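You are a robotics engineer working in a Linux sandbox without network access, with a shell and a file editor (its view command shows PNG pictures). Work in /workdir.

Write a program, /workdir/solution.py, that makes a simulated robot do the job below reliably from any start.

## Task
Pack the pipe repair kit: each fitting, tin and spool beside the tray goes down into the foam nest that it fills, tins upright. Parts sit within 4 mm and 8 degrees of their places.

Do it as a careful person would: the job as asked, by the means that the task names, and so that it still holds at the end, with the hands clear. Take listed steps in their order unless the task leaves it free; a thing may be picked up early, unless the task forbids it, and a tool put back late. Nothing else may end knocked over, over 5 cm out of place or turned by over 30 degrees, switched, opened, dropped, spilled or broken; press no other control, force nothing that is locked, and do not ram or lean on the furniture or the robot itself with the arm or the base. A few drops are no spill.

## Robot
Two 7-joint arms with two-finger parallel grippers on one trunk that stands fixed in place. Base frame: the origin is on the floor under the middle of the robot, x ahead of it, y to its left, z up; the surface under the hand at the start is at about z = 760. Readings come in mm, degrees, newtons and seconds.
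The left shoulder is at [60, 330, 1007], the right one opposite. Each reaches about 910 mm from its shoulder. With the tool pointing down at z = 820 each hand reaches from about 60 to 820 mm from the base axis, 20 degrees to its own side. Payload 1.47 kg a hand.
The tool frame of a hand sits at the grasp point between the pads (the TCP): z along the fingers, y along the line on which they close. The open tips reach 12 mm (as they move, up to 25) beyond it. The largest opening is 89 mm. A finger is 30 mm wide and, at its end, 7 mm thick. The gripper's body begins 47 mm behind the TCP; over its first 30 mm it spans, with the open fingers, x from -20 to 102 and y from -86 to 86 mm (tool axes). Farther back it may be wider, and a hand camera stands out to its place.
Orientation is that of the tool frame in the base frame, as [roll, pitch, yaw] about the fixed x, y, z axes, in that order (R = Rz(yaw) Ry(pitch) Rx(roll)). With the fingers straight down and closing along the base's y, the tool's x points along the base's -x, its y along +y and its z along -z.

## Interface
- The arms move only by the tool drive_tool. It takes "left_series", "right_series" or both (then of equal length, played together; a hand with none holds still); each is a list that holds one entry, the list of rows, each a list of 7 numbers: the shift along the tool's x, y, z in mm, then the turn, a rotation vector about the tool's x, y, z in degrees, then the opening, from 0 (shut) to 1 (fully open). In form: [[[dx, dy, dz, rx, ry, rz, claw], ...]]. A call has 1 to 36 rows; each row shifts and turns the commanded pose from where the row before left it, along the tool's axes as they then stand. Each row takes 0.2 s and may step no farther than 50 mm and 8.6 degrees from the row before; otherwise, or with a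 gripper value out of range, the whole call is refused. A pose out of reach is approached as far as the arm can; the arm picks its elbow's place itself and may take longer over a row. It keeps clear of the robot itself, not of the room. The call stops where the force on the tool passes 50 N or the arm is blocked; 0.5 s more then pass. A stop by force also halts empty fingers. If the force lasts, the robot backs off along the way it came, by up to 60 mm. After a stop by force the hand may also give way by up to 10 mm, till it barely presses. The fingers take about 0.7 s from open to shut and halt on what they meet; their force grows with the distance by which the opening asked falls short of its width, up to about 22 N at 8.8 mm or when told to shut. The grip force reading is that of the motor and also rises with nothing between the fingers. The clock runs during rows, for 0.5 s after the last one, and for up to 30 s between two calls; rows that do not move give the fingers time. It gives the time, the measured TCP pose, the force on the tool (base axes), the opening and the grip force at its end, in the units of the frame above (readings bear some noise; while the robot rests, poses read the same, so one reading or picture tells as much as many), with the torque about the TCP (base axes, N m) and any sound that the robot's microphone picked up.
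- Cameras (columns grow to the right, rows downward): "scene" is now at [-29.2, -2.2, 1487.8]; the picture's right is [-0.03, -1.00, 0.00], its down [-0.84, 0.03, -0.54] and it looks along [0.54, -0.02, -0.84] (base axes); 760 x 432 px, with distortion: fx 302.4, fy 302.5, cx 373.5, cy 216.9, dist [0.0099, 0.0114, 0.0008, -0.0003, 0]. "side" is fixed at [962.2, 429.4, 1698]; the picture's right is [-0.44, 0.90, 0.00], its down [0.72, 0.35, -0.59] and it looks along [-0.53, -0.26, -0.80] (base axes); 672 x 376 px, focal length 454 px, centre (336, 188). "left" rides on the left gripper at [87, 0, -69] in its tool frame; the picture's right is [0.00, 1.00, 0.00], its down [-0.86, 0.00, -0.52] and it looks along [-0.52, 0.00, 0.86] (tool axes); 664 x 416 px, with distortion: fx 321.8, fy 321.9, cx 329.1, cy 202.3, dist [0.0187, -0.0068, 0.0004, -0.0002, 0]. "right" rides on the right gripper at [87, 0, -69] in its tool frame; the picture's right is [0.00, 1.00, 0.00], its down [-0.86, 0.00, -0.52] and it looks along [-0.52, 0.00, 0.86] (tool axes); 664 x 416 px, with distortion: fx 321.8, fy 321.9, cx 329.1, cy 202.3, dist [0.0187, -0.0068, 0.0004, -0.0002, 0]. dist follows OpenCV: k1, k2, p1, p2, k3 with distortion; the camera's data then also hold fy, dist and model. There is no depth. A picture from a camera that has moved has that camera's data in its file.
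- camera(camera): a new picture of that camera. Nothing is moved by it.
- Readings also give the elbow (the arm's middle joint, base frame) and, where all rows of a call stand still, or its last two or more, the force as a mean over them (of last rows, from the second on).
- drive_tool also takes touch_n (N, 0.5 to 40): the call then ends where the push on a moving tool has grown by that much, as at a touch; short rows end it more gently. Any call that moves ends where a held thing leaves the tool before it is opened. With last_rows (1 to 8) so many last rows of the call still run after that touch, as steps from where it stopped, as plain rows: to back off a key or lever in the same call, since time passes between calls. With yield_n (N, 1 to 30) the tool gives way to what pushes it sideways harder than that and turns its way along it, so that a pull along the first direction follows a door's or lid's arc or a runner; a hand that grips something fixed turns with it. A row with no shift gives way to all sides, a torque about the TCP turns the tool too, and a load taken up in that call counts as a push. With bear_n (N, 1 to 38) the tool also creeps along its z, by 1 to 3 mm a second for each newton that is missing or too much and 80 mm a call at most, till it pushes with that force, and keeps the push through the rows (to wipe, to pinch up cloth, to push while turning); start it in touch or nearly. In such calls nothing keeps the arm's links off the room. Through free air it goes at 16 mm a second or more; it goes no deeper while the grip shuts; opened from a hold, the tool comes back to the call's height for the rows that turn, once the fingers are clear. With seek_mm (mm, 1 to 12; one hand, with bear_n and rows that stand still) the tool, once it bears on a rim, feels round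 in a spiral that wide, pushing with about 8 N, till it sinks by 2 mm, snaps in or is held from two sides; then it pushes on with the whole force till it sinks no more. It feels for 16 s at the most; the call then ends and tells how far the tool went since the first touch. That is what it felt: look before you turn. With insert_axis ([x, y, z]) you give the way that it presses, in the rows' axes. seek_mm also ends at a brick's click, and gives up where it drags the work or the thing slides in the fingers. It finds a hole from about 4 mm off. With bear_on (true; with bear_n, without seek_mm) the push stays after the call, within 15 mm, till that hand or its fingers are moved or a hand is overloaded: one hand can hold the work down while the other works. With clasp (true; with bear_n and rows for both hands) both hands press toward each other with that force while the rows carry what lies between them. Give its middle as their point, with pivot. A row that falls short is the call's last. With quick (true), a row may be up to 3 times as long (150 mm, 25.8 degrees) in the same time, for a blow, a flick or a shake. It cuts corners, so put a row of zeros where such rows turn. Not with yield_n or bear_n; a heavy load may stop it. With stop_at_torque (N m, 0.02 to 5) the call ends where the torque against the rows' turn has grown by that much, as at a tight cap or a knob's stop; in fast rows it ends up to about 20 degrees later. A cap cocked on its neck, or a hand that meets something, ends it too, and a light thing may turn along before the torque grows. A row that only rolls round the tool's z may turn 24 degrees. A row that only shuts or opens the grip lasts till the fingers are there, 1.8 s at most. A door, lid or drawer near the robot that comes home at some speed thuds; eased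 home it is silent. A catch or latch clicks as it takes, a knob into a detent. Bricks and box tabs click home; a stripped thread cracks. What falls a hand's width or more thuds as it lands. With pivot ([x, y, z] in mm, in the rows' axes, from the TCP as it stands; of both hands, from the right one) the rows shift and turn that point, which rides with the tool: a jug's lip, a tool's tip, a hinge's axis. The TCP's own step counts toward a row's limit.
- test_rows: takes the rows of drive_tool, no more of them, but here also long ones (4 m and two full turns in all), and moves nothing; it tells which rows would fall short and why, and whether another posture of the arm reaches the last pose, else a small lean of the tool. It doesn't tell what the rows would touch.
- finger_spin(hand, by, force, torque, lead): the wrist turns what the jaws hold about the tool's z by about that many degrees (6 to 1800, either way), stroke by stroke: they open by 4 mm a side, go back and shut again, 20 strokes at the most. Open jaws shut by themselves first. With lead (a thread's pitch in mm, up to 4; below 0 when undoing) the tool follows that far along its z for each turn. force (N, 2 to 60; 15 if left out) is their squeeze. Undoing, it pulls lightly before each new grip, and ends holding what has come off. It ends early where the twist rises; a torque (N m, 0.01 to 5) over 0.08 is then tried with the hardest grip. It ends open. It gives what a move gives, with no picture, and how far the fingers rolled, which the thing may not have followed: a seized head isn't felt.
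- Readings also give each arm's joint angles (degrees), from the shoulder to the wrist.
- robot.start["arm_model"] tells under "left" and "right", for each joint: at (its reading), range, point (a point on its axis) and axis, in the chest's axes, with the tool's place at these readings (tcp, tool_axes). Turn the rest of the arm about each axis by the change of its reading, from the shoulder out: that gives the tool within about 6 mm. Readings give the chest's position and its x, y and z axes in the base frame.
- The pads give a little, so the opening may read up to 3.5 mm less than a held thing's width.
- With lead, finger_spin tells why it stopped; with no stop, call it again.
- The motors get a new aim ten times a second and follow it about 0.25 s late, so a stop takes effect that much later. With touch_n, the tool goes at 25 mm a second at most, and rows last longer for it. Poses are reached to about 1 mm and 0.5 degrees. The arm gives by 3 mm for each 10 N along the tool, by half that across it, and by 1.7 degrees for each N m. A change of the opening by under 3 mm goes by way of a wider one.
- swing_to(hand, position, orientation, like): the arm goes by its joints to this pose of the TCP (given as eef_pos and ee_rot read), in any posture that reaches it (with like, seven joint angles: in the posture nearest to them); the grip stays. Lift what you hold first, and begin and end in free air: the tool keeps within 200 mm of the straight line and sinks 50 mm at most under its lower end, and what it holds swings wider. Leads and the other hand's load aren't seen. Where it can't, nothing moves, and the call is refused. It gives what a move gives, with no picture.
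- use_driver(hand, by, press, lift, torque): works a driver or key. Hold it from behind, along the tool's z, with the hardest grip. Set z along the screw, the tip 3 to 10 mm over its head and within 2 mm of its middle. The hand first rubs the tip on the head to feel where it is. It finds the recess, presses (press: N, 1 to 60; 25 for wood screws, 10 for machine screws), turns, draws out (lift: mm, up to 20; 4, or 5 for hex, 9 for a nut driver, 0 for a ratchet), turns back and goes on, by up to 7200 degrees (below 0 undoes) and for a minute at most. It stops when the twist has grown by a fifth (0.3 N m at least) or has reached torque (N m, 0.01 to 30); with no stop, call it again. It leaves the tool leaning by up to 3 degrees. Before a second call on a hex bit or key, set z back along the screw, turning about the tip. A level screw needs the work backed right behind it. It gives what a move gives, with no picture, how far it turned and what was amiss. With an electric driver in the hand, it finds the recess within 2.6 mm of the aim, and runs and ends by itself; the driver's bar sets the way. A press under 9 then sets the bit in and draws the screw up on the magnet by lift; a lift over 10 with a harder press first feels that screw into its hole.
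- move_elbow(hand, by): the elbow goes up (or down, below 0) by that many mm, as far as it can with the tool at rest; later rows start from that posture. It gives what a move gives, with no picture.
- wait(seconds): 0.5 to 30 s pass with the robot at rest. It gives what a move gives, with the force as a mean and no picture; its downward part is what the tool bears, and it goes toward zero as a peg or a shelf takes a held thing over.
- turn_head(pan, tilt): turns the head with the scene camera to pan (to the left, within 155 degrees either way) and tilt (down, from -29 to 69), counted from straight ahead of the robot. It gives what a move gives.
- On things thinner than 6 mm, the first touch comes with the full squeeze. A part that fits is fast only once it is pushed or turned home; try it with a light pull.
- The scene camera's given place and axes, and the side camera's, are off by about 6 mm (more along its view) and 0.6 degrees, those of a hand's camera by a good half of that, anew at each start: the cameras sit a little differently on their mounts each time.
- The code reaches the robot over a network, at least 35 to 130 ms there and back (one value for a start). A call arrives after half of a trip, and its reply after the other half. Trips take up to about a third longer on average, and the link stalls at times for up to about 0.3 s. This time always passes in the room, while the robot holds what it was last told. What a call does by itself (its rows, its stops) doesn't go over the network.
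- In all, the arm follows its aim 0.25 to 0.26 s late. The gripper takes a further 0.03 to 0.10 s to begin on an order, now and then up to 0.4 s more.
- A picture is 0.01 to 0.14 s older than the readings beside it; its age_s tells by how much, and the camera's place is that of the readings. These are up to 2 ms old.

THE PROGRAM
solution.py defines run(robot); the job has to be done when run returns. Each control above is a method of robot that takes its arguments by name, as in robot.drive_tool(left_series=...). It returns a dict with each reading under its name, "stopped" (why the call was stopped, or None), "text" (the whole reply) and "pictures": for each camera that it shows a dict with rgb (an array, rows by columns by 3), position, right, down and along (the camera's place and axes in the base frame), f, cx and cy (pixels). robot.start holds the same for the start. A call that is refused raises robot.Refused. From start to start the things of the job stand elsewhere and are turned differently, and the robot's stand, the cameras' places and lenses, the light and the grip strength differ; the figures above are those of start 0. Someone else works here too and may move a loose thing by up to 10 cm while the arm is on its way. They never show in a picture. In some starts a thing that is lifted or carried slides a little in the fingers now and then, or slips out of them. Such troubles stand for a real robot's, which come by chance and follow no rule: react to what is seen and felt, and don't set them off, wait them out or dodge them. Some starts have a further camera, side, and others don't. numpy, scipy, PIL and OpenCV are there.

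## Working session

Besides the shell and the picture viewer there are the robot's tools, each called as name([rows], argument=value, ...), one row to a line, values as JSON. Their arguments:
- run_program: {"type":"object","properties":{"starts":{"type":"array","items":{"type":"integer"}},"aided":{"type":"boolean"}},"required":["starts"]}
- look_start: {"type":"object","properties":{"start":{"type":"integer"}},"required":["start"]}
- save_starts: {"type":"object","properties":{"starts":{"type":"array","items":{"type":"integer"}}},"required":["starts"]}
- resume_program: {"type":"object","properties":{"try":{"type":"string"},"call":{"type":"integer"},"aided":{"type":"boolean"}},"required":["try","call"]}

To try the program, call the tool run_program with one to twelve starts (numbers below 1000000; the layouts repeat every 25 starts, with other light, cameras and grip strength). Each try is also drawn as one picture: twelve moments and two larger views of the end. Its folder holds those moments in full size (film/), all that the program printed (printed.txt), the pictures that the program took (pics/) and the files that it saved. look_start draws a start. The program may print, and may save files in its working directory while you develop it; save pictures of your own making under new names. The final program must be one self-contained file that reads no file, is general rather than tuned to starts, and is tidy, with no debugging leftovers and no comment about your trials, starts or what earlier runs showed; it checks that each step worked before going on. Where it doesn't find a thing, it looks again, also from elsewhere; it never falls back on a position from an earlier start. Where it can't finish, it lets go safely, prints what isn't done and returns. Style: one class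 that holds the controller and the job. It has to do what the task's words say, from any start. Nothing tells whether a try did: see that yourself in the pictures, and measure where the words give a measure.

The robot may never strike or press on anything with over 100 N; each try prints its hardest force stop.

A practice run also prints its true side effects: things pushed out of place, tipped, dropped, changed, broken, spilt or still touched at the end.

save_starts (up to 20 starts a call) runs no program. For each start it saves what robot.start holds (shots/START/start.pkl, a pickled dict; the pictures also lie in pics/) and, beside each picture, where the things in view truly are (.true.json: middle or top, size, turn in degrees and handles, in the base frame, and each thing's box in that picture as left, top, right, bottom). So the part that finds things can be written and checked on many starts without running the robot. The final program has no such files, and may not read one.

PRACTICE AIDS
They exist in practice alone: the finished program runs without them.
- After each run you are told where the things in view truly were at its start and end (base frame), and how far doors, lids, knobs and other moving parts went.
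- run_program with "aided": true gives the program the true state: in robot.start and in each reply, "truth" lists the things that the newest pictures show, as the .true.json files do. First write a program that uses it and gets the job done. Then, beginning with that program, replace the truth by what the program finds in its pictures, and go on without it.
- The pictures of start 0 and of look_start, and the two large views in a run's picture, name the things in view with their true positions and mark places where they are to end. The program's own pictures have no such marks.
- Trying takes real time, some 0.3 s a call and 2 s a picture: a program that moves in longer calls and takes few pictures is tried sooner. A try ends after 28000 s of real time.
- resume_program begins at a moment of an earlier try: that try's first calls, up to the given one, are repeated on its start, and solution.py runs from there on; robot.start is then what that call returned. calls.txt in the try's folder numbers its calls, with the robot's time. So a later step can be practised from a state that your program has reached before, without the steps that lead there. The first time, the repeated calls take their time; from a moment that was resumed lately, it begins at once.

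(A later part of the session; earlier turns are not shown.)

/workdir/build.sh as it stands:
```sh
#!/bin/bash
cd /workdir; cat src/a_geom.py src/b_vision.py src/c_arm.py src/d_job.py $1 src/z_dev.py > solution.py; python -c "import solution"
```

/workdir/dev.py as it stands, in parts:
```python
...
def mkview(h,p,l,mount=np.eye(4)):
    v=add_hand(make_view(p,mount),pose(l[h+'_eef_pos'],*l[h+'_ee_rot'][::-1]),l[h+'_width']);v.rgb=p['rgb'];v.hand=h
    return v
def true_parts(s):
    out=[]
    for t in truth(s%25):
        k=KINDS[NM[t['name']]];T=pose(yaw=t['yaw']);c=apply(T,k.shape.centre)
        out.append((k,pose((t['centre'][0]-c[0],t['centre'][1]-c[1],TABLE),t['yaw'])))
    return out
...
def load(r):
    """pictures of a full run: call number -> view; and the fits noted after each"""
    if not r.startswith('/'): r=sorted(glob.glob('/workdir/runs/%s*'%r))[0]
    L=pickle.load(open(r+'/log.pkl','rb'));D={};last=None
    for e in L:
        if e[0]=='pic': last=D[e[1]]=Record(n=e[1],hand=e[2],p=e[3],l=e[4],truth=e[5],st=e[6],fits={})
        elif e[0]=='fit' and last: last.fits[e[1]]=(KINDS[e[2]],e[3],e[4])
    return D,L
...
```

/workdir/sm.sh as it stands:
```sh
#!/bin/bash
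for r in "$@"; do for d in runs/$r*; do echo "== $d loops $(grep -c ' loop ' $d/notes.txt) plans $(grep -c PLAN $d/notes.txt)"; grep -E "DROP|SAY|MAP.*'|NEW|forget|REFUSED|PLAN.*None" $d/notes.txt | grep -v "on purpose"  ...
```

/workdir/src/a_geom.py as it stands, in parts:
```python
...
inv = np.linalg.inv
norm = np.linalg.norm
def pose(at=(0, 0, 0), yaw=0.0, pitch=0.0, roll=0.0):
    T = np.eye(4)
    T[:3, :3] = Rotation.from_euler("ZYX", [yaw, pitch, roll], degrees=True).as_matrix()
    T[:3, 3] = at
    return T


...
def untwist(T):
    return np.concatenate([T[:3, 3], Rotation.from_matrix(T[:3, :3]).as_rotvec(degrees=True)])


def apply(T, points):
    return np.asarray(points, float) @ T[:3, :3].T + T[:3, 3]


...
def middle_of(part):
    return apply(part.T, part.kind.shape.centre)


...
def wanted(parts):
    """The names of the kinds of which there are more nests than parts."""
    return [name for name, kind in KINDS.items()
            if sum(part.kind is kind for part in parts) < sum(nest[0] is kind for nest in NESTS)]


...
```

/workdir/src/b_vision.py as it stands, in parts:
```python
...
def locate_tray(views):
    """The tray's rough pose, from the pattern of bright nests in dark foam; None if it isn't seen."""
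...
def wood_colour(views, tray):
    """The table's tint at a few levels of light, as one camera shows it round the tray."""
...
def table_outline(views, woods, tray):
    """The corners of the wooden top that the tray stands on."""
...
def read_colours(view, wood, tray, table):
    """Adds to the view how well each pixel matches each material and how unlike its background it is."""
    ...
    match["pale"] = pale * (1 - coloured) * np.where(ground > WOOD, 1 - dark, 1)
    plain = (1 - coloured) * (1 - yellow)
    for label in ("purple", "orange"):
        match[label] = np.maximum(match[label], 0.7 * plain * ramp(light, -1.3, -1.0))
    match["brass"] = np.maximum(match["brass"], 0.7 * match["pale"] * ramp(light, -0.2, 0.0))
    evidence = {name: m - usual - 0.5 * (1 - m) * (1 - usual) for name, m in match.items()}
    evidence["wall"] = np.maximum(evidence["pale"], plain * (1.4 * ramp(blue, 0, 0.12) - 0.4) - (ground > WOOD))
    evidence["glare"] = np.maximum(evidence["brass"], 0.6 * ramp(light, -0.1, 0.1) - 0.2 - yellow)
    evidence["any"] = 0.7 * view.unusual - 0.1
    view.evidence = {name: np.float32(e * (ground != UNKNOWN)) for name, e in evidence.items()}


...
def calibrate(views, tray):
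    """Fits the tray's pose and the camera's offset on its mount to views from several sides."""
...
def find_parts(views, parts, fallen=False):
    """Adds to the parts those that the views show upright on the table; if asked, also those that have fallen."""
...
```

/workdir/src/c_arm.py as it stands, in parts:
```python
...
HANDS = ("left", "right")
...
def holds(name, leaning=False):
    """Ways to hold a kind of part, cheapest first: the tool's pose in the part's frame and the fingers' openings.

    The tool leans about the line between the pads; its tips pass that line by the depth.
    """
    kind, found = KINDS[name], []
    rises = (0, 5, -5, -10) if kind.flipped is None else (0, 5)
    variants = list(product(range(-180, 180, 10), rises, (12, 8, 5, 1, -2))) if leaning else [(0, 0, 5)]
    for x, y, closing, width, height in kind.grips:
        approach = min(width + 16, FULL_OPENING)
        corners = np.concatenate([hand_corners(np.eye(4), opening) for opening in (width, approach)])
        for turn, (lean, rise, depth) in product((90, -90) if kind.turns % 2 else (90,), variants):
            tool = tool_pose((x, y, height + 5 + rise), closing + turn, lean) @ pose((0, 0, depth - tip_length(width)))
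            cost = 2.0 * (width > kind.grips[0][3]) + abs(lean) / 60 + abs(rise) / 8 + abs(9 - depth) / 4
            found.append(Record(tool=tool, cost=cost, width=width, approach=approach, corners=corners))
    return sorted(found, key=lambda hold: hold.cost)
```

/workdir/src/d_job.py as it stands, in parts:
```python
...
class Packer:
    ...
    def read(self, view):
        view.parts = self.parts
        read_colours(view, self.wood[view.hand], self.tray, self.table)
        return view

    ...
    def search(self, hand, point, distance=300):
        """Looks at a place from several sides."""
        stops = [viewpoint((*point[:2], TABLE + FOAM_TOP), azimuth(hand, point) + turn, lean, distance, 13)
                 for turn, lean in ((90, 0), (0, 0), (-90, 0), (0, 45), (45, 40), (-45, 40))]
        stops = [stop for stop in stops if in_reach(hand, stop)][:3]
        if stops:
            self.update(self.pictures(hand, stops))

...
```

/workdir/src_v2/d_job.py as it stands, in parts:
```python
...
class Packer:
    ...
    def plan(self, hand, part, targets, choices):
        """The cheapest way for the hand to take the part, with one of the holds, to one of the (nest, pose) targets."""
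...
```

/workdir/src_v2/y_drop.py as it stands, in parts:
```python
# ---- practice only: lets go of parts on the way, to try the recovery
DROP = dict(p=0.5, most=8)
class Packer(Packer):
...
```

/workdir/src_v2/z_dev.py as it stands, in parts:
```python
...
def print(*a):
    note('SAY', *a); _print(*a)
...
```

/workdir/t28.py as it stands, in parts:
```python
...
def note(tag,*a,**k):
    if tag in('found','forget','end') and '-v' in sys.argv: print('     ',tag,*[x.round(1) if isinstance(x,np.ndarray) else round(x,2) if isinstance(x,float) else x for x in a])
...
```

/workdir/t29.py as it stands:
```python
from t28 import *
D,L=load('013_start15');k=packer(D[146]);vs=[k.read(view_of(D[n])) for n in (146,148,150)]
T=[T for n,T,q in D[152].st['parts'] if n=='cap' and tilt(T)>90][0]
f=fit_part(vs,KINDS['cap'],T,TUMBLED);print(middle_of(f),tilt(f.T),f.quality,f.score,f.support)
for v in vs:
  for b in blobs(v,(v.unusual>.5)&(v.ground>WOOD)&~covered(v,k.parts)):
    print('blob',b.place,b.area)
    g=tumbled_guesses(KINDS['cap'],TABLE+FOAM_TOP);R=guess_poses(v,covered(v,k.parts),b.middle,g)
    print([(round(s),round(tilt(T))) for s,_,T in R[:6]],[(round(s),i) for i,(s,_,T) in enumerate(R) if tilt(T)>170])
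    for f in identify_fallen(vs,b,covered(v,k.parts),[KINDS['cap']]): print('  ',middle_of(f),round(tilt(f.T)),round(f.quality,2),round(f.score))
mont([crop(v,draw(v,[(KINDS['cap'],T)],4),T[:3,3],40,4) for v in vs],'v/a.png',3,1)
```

```bash
cd /workdir && python - <<'E'
import re
p='src/b_vision.py';s=open(p).read()
s=s.replace('''evidence["any"] = 0.7 * view.unusual - 0.1''','''evidence["any"] = np.maximum(evidence["pale"], 0.7 * view.unusual - 0.1)''')
open(p,'w').write(s)
E
python t29.py | head -18; python t28.py 013_start15:141 -v
```

```text
[419.55 -77.25 781.89] 177.46072104996577 0.9143488739372685 2599.1041786860997 0.9920177004403539
blob [428.83 -77.31 780.  ] 384.43577137000034
[(100, 150), (100, 150), (100, 180), (100, 150), (100, 150), (99, 150)] [(100, 2)]
   [417.55 -80.1  784.15] 156 0.76 2292
   [419.71 -77.1  781.85] 179 0.91 2589
   [420.73 -79.95 782.64] 157 0.79 2183
   [419.17 -80.06 788.04] 130 0.6 1991
   [418.63 -76.56 782.56] 172 0.91 2574
   [418.47 -78.04 782.75] 138 0.5 1542
   [425.41 -75.57 796.61] 124 0.4 1353
   [418.5  -76.36 796.54] 91 0.48 1512
   [421.9  -73.61 782.88] 157 0.77 2265
   [420.41 -72.64 788.72] 49 0.55 1791
   [417.18 -74.37 796.01] 56 0.52 1692
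   [416.18 -76.53 791.32] 120 0.59 1835
   [421.14 -75.84 786.85] 18 0.8 2388
   [420.8  -78.45 782.69] 88 0.68 2039
blob [388.78 145.1  780.  ] 233.81262211862173
      end -1 0.92 0.55
      end -1 0.97 1.01
      found cap [419.8 -76.9 781.8] 178.66 0.91 1.92 2594.16
15 141 cap 3.0s [] cap [420. -77. 782.] tilt 179 q0.91 | true [] | plan ('l', None, 180, 1, 0, 5.2) 23.7s
```

```bash
cd /workdir && sed -i 's/(12, 8, 5, 1, -2))) if leaning/(12, 8, 5, 1, -2, -4.5))) if leaning/' src/c_arm.py && python t28.py 013_start17:333,262 013_start22:207 013_start18:197
```

```text
17 262 plug 13.9s [] tee [402. 404. 777.] tilt 0 q0.93 | true (array([ 0., -1.,  0.]), 0) | plan ('l', 10, 0, 0, 0, 3.0) 0.0s elbow [266. 378. 777.] tilt 0 q0.91 | true (array([ 1., -0.,  0.]), 0) | plan ('l', 7, 0, 0, 0, 1.0) 0.0s plug [348. 355. 774.] tilt 88 q0.82 | true (array([1., 0., 1.]), 90) | plan None 6.7s
17 333 plug 3.0s [] plug [381.  78. 781.] tilt 96 q0.77 | true (array([ 2., -0.,  2.]), 100) | plan ('r', None, 90, 5, 10, 5.7) 3.4s
22 207 cap 3.2s [] cap [386. -20. 781.] tilt 90 q0.82 | true (array([ 0., -0., -0.]), 89) | plan ('l', None, 90, 1, 0, 4.9) 7.5s
18 197 plug 2.5s [] plug [378. 443. 775.] tilt 0 q0.80 | true (array([ 0., -0., -0.]), 0) | plan ('l', None, 0, 20, 20, 0.6) 2.6s
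```

```bash
cd /workdir && cat > t30.py <<'E'
# replay surveys: RUN...
from dev import *
for r in sorted(sum([glob.glob('/workdir/runs/%s*'%a) for a in sys.argv[1:]],[])):
    D,L=load(r);ns=sorted(D);t=time.time();V=[];W={}
    for h in HANDS:
        vs=[mkview(h,dict(D[n].p,rgb=cv2.imdecode(D[n].p['rgb'],1)),D[n].l) for n in ns if D[n].hand==h][:6]
        tray,M,sup=calibrate(vs,locate_tray(vs));W[h]=wood_colour(vs,tray);V+=vs
    table=table_outline(V,W,tray);parts=[]
    for v in V: v.parts=parts;read_colours(v,W[v.hand],tray,table)
    find_parts(V,parts)
    s=int(r.split('start')[1]);err=[]
    for k,T in true_parts(s):
        c=apply(T,k.shape.centre);err.append(min([norm(middle_of(p)-c) for p in parts if p.kind is k]+[99]))
    print(r[-11:],len(parts),wanted(parts),'sup %.2f minq %.2f maxerr %.1f  %.0fs'%(sup,min(p.quality for p in parts),max(err),time.time()-t),flush=True)
E
(python t30.py 011 012 > o1.txt &  python t30.py 013 > o2.txt; wait); cat o1.txt o2.txt; ./build.sh
```

```text
/011_start3 18 [] sup 0.82 minq 0.75 maxerr 1.4  19s
/011_start5 18 [] sup 0.80 minq 0.71 maxerr 1.5  18s
012_start11 18 [] sup 0.76 minq 0.70 maxerr 1.6  17s
012_start12 18 [] sup 0.88 minq 0.72 maxerr 0.9  20s
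012_start14 18 [] sup 0.77 minq 0.70 maxerr 1.7  20s
/012_start6 18 [] sup 0.72 minq 0.70 maxerr 1.2  16s
/012_start8 18 [] sup 0.82 minq 0.63 maxerr 1.6  20s
/012_start9 18 [] sup 0.78 minq 0.74 maxerr 1.4  17s
013_start15 18 [] sup 0.74 minq 0.71 maxerr 1.5  22s
013_start17 18 [] sup 0.78 minq 0.66 maxerr 1.6  30s
013_start18 18 [] sup 0.78 minq 0.70 maxerr 1.1  19s
013_start20 18 [] sup 0.85 minq 0.71 maxerr 1.0  23s
013_start21 18 [] sup 0.78 minq 0.74 maxerr 1.3  18s
013_start22 18 [] sup 0.80 minq 0.72 maxerr 1.3  21s
```

run_program(starts=[25,26,27,29,32,35], aided=true)

```text
start 25: the program ran to its end; ended at 552 s after 305 calls; force stops 0; side effects: none; picture: runs/014_start25/film.png
truly, at the start (base frame, mm): cement tin middle [563.0, -366.0, 796.0], turned 40.0 degrees; primer tin middle [666.0, 359.0, 792.0], turned -134.0 degrees; slip coupling middle [579.0, 471.0, 787.0], turned 3.0 degrees; slip coupling middle [453.0, -266.0, 787.0], turned 129.0 degrees; slip coupling middle [656.0, -42.0, 787.0], turned -96.0 degrees; thread tape spool middle [488.0, 486.0, 771.0], turned 110.0 degrees; thread tape spool middle [339.0, -420.0, 771.0], turned -59.0 degrees; slip cross middle [629.0, -240.0, 777.0], turned 16.0 degrees; slip tee middle [476.0, 374.0, 777.0], turned 88.0 degrees; slip tee middle [314.0, -194.0, 777.0], turned 87.0 degrees; red-handled valve middle [269.0, -100.0, 790.0], turned 174.0 degrees; slip elbow middle [661.0, 141.0, 777.0], turned -128.0 degrees; slip elbow middle [286.0, 298.0, 777.0], turned -49.0 degrees; brass hex plug middle [300.0, 10.0, 775.0], turned -26.0 degrees; brass hex plug middle [337.0, 411.0, 775.0], turned -165.0 degrees; pipe end cap middle [579.0, 342.0, 773.0], turned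 170.0 degrees
truly, at the end (base frame, mm): cement tin middle [561.0, 233.0, 804.0], turned 118.0 degrees; primer tin middle [561.0, 165.0, 800.0], turned -157.0 degrees; slip coupling middle [562.0, 106.0, 795.0], turned -38.0 degrees; slip coupling middle [561.0, 51.0, 795.0], turned 149.0 degrees; slip coupling middle [561.0, -5.0, 795.0], turned -82.0 degrees; thread tape spool middle [560.0, -85.0, 779.0], turned 56.0 degrees; thread tape spool middle [481.0, -86.0, 779.0], turned -11.0 degrees; slip cross middle [478.0, 222.0, 785.0], turned 90.0 degrees; slip tee middle [479.0, 22.0, 785.0], turned -90.0 degrees; slip tee middle [479.0, 123.0, 785.0], turned 90.0 degrees; red-handled valve middle [387.0, 213.0, 798.0], turned -90.0 degrees; slip elbow middle [384.0, 39.0, 785.0], turned -1.0 degrees; slip elbow middle [385.0, 120.0, 785.0], turned -90.0 degrees; brass hex plug middle [371.0, -27.0, 783.0], turned -29.0 degrees; brass hex plug middle [424.0, -30.0, 783.0], turned 150.0 degrees; pipe end cap middle [418.0, -77.0, 781.0], turned 133.0 degrees
the fingers met something beside the coupling
all parts are in their nests

start 26: the program ran to its end; ended at 517 s after 293 calls; force stops 0; side effects: none; picture: runs/014_start26/film.png
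truly, at the start (base frame, mm): cement tin middle [667.0, -285.0, 796.0], turned 127.0 degrees; primer tin middle [571.0, 444.0, 792.0], turned -3.0 degrees; slip coupling middle [326.0, 429.0, 787.0], turned 168.0 degrees; slip coupling middle [660.0, -178.0, 787.0], turned 126.0 degrees; slip coupling middle [575.0, -283.0, 787.0], turned 70.0 degrees; thread tape spool middle [449.0, 416.0, 771.0], turned -132.0 degrees; thread tape spool middle [413.0, -341.0, 771.0], turned 79.0 degrees; slip cross middle [476.0, -242.0, 777.0], turned -86.0 degrees; slip tee middle [279.0, 257.0, 777.0], turned 81.0 degrees; slip tee middle [363.0, -218.0, 777.0], turned -174.0 degrees; red-handled valve middle [264.0, -308.0, 790.0], turned 25.0 degrees; slip elbow middle [665.0, 145.0, 777.0], turned 11.0 degrees; slip elbow middle [307.0, 363.0, 777.0], turned -3.0 degrees; brass hex plug middle [528.0, 350.0, 775.0], turned 166.0 degrees; brass hex plug middle [661.0, 320.0, 775.0], turned 148.0 degrees; pipe end cap middle [284.0, 135.0, 773.0], turned -37.0 degrees
truly, at the end (base frame, mm): cement tin middle [562.0, 233.0, 804.0], turned 170.0 degrees; primer tin middle [562.0, 165.0, 800.0], turned -29.0 degrees; slip coupling middle [562.0, 107.0, 795.0], turned 121.0 degrees; slip coupling middle [562.0, -5.0, 795.0], turned 138.0 degrees; slip coupling middle [562.0, 51.0, 795.0], turned 100.0 degrees; thread tape spool middle [560.0, -85.0, 779.0], turned 168.0 degrees; thread tape spool middle [482.0, -85.0, 779.0], turned 110.0 degrees; slip cross middle [477.0, 223.0, 785.0], turned -90.0 degrees; slip tee middle [479.0, 121.0, 785.0], turned 90.0 degrees; slip tee middle [479.0, 23.0, 785.0], turned -90.0 degrees; red-handled valve middle [388.0, 213.0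, 798.0], turned 90.0 degrees; slip elbow middle [384.0, 40.0, 785.0], turned 1.0 degrees; slip elbow middle [385.0, 118.0, 785.0], turned -90.0 degrees; brass hex plug middle [371.0, -27.0, 783.0], turned 90.0 degrees; brass hex plug middle [424.0, -30.0, 783.0], turned 90.0 degrees; pipe end cap middle [419.0, -76.0, 781.0], turned -62.0 degrees
all parts are in their nests

start 27: the program ran to its end; ended at 582 s after 323 calls; force stops 0; side effects: none; picture: runs/014_start27/film.png
truly, at the start (base frame, mm): cement tin middle [502.0, -390.0, 796.0], turned -53.0 degrees; primer tin middle [630.0, 366.0, 792.0], turned -16.0 degrees; slip coupling middle [639.0, 254.0, 787.0], turned 11.0 degrees; slip coupling middle [604.0, -500.0, 787.0], turned -66.0 degrees; slip coupling middle [553.0, -285.0, 787.0], turned -79.0 degrees; thread tape spool middle [310.0, 361.0, 771.0], turned 118.0 degrees; thread tape spool middle [362.0, -442.0, 771.0], turned 132.0 degrees; slip cross middle [611.0, -376.0, 777.0], turned 39.0 degrees; slip tee middle [397.0, 251.0, 777.0], turned -34.0 degrees; slip tee middle [389.0, -340.0, 777.0], turned -151.0 degrees; red-handled valve middle [239.0, -326.0, 790.0], turned -116.0 degrees; slip elbow middle [670.0, 70.0, 777.0], turned 11.0 degrees; slip elbow middle [285.0, 239.0, 777.0], turned -105.0 degrees; brass hex plug middle [283.0, 91.0, 775.0], turned -157.0 degrees; brass hex plug middle [563.0, 259.0, 775.0], turned 117.0 degrees; pipe end cap middle [473.0, 248.0, 773.0], turned -89.0 degrees
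truly, at the end (base frame, mm): cement tin middle [561.0, 134.0, 804.0], turned 0.0 degrees; primer tin middle [561.0, 67.0, 800.0], turned -46.0 degrees; slip coupling middle [561.0, -49.0, 795.0], turned -9.0 degrees; slip coupling middle [562.0, 6.0, 795.0], turned -19.0 degrees; slip coupling middle [562.0, -105.0, 795.0], turned -46.0 degrees; thread tape spool middle [559.0, -185.0, 779.0], turned 57.0 degrees; thread tape spool middle [481.0, -186.0, 779.0], turned 179.0 degrees; slip cross middle [477.0, 121.0, 785.0], turned 91.0 degrees; slip tee middle [479.0, 23.0, 785.0], turned 90.0 degrees; slip tee middle [479.0, -77.0, 785.0], turned -90.0 degrees; red-handled valve middle [387.0, 112.0, 798.0], turned -90.0 degrees; slip elbow middle [385.0, -60.0, 785.0], turned 0.0 degrees; slip elbow middle [385.0, 20.0, 785.0], turned -90.0 degrees; brass hex plug middle [371.0, -127.0, 783.0], turned 150.0 degrees; brass hex plug middle [424.0, -130.0, 783.0], turned 90.0 degrees; pipe end cap middle [391.0, -212.0, 781.0], turned -147.0 degrees
stopped in row 15 (right hand): the held thing left the tool; the commanded pose is now the measured one
stopped in row 10 (right hand): the held thing left the tool; the commanded pose is now the measured one
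all parts are in their nests

start 29: the program ran to its end; ended at 530 s after 293 calls; force stops 0; side effects: none; picture: runs/014_start29/film.png
truly, at the start (base frame, mm): cement tin middle [634.0, -153.0, 796.0], turned -9.0 degrees; primer tin middle [642.0, 403.0, 792.0], turned -106.0 degrees; slip coupling middle [651.0, 307.0, 787.0], turned -98.0 degrees; slip coupling middle [640.0, 94.0, 787.0], turned -6.0 degrees; slip coupling middle [413.0, -369.0, 787.0], turned 4.0 degrees; thread tape spool middle [502.0, 497.0, 771.0], turned 3.0 degrees; thread tape spool middle [343.0, -318.0, 771.0], turned 69.0 degrees; slip cross middle [496.0, -211.0, 777.0], turned -121.0 degrees; slip tee middle [372.0, 407.0, 777.0], turned 174.0 degrees; slip tee middle [343.0, -214.0, 777.0], turned 176.0 degrees; red-handled valve middle [279.0, -110.0, 790.0], turned -111.0 degrees; slip elbow middle [506.0, 413.0, 777.0], turned 90.0 degrees; slip elbow middle [280.0, 310.0, 777.0], turned -93.0 degrees; brass hex plug middle [266.0, 185.0, 775.0], turned 56.0 degrees; brass hex plug middle [411.0, 487.0, 775.0], turned -176.0 degrees; pipe end cap middle [328.0, 519.0, 773.0], turned -159.0 degrees
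truly, at the end (base frame, mm): cement tin middle [561.0, 283.0, 804.0], turned 35.0 degrees; primer tin middle [562.0, 216.0, 800.0], turned -133.0 degrees; slip coupling middle [562.0, 157.0, 795.0], turned -119.0 degrees; slip coupling middle [561.0, 102.0, 795.0], turned -13.0 degrees; slip coupling middle [561.0, 45.0, 795.0], turned 51.0 degrees; thread tape spool middle [561.0, -35.0, 779.0], turned -60.0 degrees; thread tape spool middle [481.0, -36.0, 779.0], turned 96.0 degrees; slip cross middle [478.0, 272.0, 785.0], turned -90.0 degrees; slip tee middle [479.0, 172.0, 785.0], turned 90.0 degrees; slip tee middle [479.0, 71.0, 785.0], turned -90.0 degrees; red-handled valve middle [387.0, 263.0, 798.0], turned -90.0 degrees; slip elbow middle [385.0, 89.0, 785.0], turned 0.0 degrees; slip elbow middle [385.0, 169.0, 785.0], turned -90.0 degrees; brass hex plug middle [371.0, 23.0, 783.0], turned 31.0 degrees; brass hex plug middle [424.0, 21.0, 783.0], turned 89.0 degrees; pipe end cap middle [392.0, -61.0, 781.0], turned 102.0 degrees
all parts are in their nests

start 32: the program ran to its end; ended at 561 s after 307 calls; force stops 0; side effects: none; picture: runs/014_start32/film.png
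truly, at the start (base frame, mm): cement tin middle [575.0, -372.0, 796.0], turned 141.0 degrees; primer tin middle [479.0, 396.0, 792.0], turned -116.0 degrees; slip coupling middle [657.0, 93.0, 787.0], turned 114.0 degrees; slip coupling middle [590.0, -286.0, 787.0], turned 69.0 degrees; slip coupling middle [502.0, -365.0, 787.0], turned -111.0 degrees; thread tape spool middle [364.0, 415.0, 771.0], turned -66.0 degrees; thread tape spool middle [434.0, -474.0, 771.0], turned 14.0 degrees; slip cross middle [498.0, -248.0, 777.0], turned 109.0 degrees; slip tee middle [366.0, 318.0, 777.0], turned -84.0 degrees; slip tee middle [389.0, -265.0, 777.0], turned -15.0 degrees; red-handled valve middle [299.0, -341.0, 790.0], turned -94.0 degrees; slip elbow middle [500.0, 284.0, 777.0], turned -170.0 degrees; slip elbow middle [269.0, 321.0, 777.0], turned -19.0 degrees; brass hex plug middle [281.0, 146.0, 775.0], turned 173.0 degrees; brass hex plug middle [575.0, 333.0, 775.0], turned -69.0 degrees; pipe end cap middle [251.0, 228.0, 773.0], turned -175.0 degrees
truly, at the end (base frame, mm): cement tin middle [561.0, 183.0, 804.0], turned -167.0 degrees; primer tin middle [562.0, 116.0, 800.0], turned -145.0 degrees; slip coupling middle [562.0, 57.0, 795.0], turned 106.0 degrees; slip coupling middle [562.0, -55.0, 795.0], turned 101.0 degrees; slip coupling middle [562.0, 1.0, 795.0], turned -62.0 degrees; thread tape spool middle [559.0, -135.0, 779.0], turned -124.0 degrees; thread tape spool middle [482.0, -136.0, 779.0], turned 67.0 degrees; slip cross middle [478.0, 172.0, 785.0], turned 180.0 degrees; slip tee middle [479.0, -28.0, 785.0], turned -90.0 degrees; slip tee middle [481.0, 73.0, 785.0], turned 90.0 degrees; red-handled valve middle [388.0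, 162.0, 798.0], turned -90.0 degrees; slip elbow middle [385.0, -10.0, 785.0], turned 0.0 degrees; slip elbow middle [384.0, 69.0, 785.0], turned -90.0 degrees; brass hex plug middle [371.0, -76.0, 783.0], turned 149.0 degrees; brass hex plug middle [424.0, -81.0, 783.0], turned -90.0 degrees; pipe end cap middle [391.0, -162.0, 781.0], turned 144.0 degrees
the fingers did not close on the plug
all parts are in their nests

start 35: the program ran to its end; ended at 551 s after 302 calls; force stops 0; side effects: none; picture: runs/014_start35/film.png
truly, at the start (base frame, mm): cement tin middle [656.0, -406.0, 796.0], turned -112.0 degrees; primer tin middle [543.0, 461.0, 792.0], turned 39.0 degrees; slip coupling middle [661.0, 70.0, 787.0], turned 8.0 degrees; slip coupling middle [634.0, -171.0, 787.0], turned 174.0 degrees; slip coupling middle [388.0, -254.0, 787.0], turned 32.0 degrees; thread tape spool middle [332.0, 438.0, 771.0], turned -138.0 degrees; thread tape spool middle [405.0, -448.0, 771.0], turned -140.0 degrees; slip cross middle [477.0, -213.0, 777.0], turned -83.0 degrees; slip tee middle [551.0, 354.0, 777.0], turned 30.0 degrees; slip tee middle [517.0, -391.0, 777.0], turned 150.0 degrees; red-handled valve middle [305.0, -228.0, 790.0], turned -44.0 degrees; slip elbow middle [657.0, 382.0, 777.0], turned -147.0 degrees; slip elbow middle [278.0, 312.0, 777.0], turned 96.0 degrees; brass hex plug middle [364.0, 337.0, 775.0], turned 23.0 degrees; brass hex plug middle [624.0, 480.0, 775.0], turned 177.0 degrees; pipe end cap middle [288.0, 162.0, 773.0], turned -42.0 degrees
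truly, at the end (base frame, mm): cement tin middle [562.0, 233.0, 804.0], turned -52.0 degrees; primer tin middle [561.0, 167.0, 800.0], turned 6.0 degrees; slip coupling middle [562.0, 50.0, 795.0], turned -20.0 degrees; slip coupling middle [562.0, 107.0, 795.0], turned -154.0 degrees; slip coupling middle [561.0, -6.0, 795.0], turned 60.0 degrees; thread tape spool middle [559.0, -85.0, 779.0], turned 150.0 degrees; thread tape spool middle [482.0, -86.0, 779.0], turned -94.0 degrees; slip cross middle [478.0, 221.0, 785.0], turned -90.0 degrees; slip tee middle [480.0, 123.0, 785.0], turned 90.0 degrees; slip tee middle [477.0, 22.0, 785.0], turned -91.0 degrees; red-handled valve middle [386.0, 213.0, 798.0], turned -90.0 degrees; slip elbow middle [385.0, 119.0, 785.0], turned -89.0 degrees; slip elbow middle [385.0, 38.0, 785.0], turned 0.0 degrees; brass hex plug middle [371.0, -27.0, 783.0], turned -30.0 degrees; brass hex plug middle [424.0, -30.0, 783.0], turned 151.0 degrees; pipe end cap middle [420.0, -77.0, 781.0], turned -73.0 degrees
the fingers did not close on the cross
all parts are in their nests
```

```bash
cd /workdir && cp -r src src_v3 && N=12 ./sm.sh 014; for t in look grip seated tray; do echo $t; cat runs/014*/notes.txt | awk -v t=$t '$2==t{print $NF=="" ? "" : $0}' | python3 -c "
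import sys,re,numpy as np
v=[]
for l in sys.stdin:
    w=l.split(']')[-1].split()
    q=re.search(r' q(-?[\d.]+)',l)
    v.append([float(w[0]),float(q.group(1)) if q else 0])
v=np.array(v);print(len(v),np.percentile(v,[0,2,10,50],axis=0).T.round(2).tolist())"; done
```

```text
== runs/014_start25 loops 0 plans 20
190 REFUSED swing_to it found no way there; nothing moved
194 SAY the fingers met something beside the coupling
203 NEW coupling [656.3 -41.4 787.0] 0.00 0.85
204 REFUSED swing_to it found no way there; nothing moved
270 PLAN right cement tin None [562.6 -365.9 796.7] 0.00 0.00 0.00 487.50
305 SAY all parts are in their nests
== runs/014_start26 loops 3 plans 19
258 PLAN right cement tin None [666.9 -286.3 796.7] 0.01 0.01 0.00 452.30
293 SAY all parts are in their nests
== runs/014_start27 loops 3 plans 21
177 PLAN left spool None [309.2 361.2 771.3] 0.00 0.00 0.00 316.00
224 SAY stopped in row 15 (right hand): the held thing left the tool; the commanded pose is now the measured o
233 NEW coupling [597.4 -423.8 787.0] 0.00 0.88
240 SAY stopped in row 10 (right hand): the held thing left the tool; the commanded pose is now the measured o
249 NEW coupling [596.7 -422.8 787.0] 0.00 0.84
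323 SAY all parts are in their nests
== runs/014_start29 loops 3 plans 19
258 PLAN right cement tin None [634.1 -152.9 796.7] 0.01 0.01 0.00 462.80
293 SAY all parts are in their nests
== runs/014_start32 loops 3 plans 20
158 SAY the fingers did not close on the plug
167 NEW plug [642.6 340.4 775.5] 0.00 0.84
272 PLAN right cement tin None [575.2 -371.8 796.7] 0.01 0.01 0.00 494.60
307 SAY all parts are in their nests
== runs/014_start35 loops 0 plans 20
 74 SAY the fingers did not close on the cross
 83 NEW cross [478.6 -277.0 776.7] 0.00 0.93
267 PLAN right cement tin None [655.6 -405.9 796.7] 0.01 0.01 0.00 485.40
302 SAY all parts are in their nests
look
119 [[0.56, 0.62, 0.74, 0.91], [0.59, 0.66, 0.74, 0.88]]
grip
116 [[0.42, 0.48, 0.5, 0.58], [0.59, 0.63, 0.69, 0.81]]
seated
114 [[0.67, 0.75, 0.84, 0.95], [0.66, 0.69, 0.74, 0.88]]
tray
227 [[0.51, 0.68, 0.73, 0.87], [0.0, 0.0, 0.0, 0.0]]
```

View /workdir/runs/014_start27/film.png

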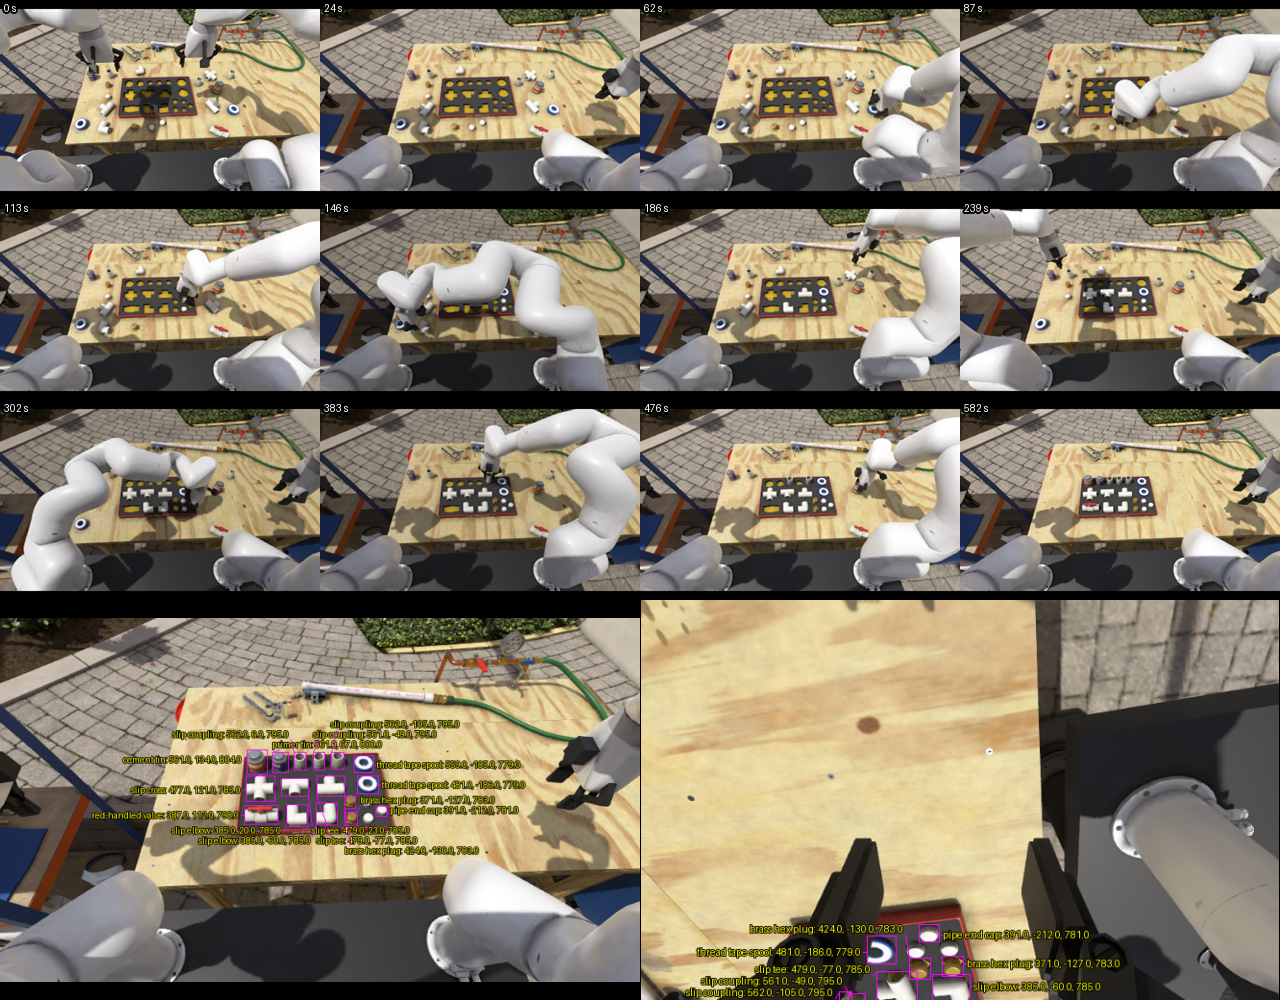

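```bash
cd /workdir && cat >> src/y_drop.py <<'E'
    plans_done = 0
    def pick(s, plan):
        s.plans_done += 1
        super().pick(plan)
        if s.plans_done == DROP.get('shift'):
            a = s.rng.uniform(0, 2 * np.pi); d = s.rng.uniform(30, 100)
            M = pose((d * np.cos(a), d * np.sin(a), 0)) @ s.tray @ pose(yaw=s.rng.uniform(-6, 6)) @ inv(s.tray)
            note('DROP tray', untwist(inv(s.tray) @ M @ s.tray))
            s.tray = M @ s.tray
            if plan.nest is not None: plan.place = M @ plan.place
            for p in s.parts:
                if p.nest is not None: p.T = M @ p.T
E
python - <<'E'
p='/workdir/src/y_drop.py';s=open(p).read()
s=s.replace("DROP = dict(p=0.5, most=8)","DROP = {'p':0.1, 'most':5, 'cap':0.3, 'plug':0.3, 'valve':0.6, 'coupling':0.25, 'primer tin':0.5, 'cement tin':0.4, 'seed':1, 'shift':9}")
open(p,'w').write(s)
E
./build.sh src/y_drop.py
```

```text
(no output)
```

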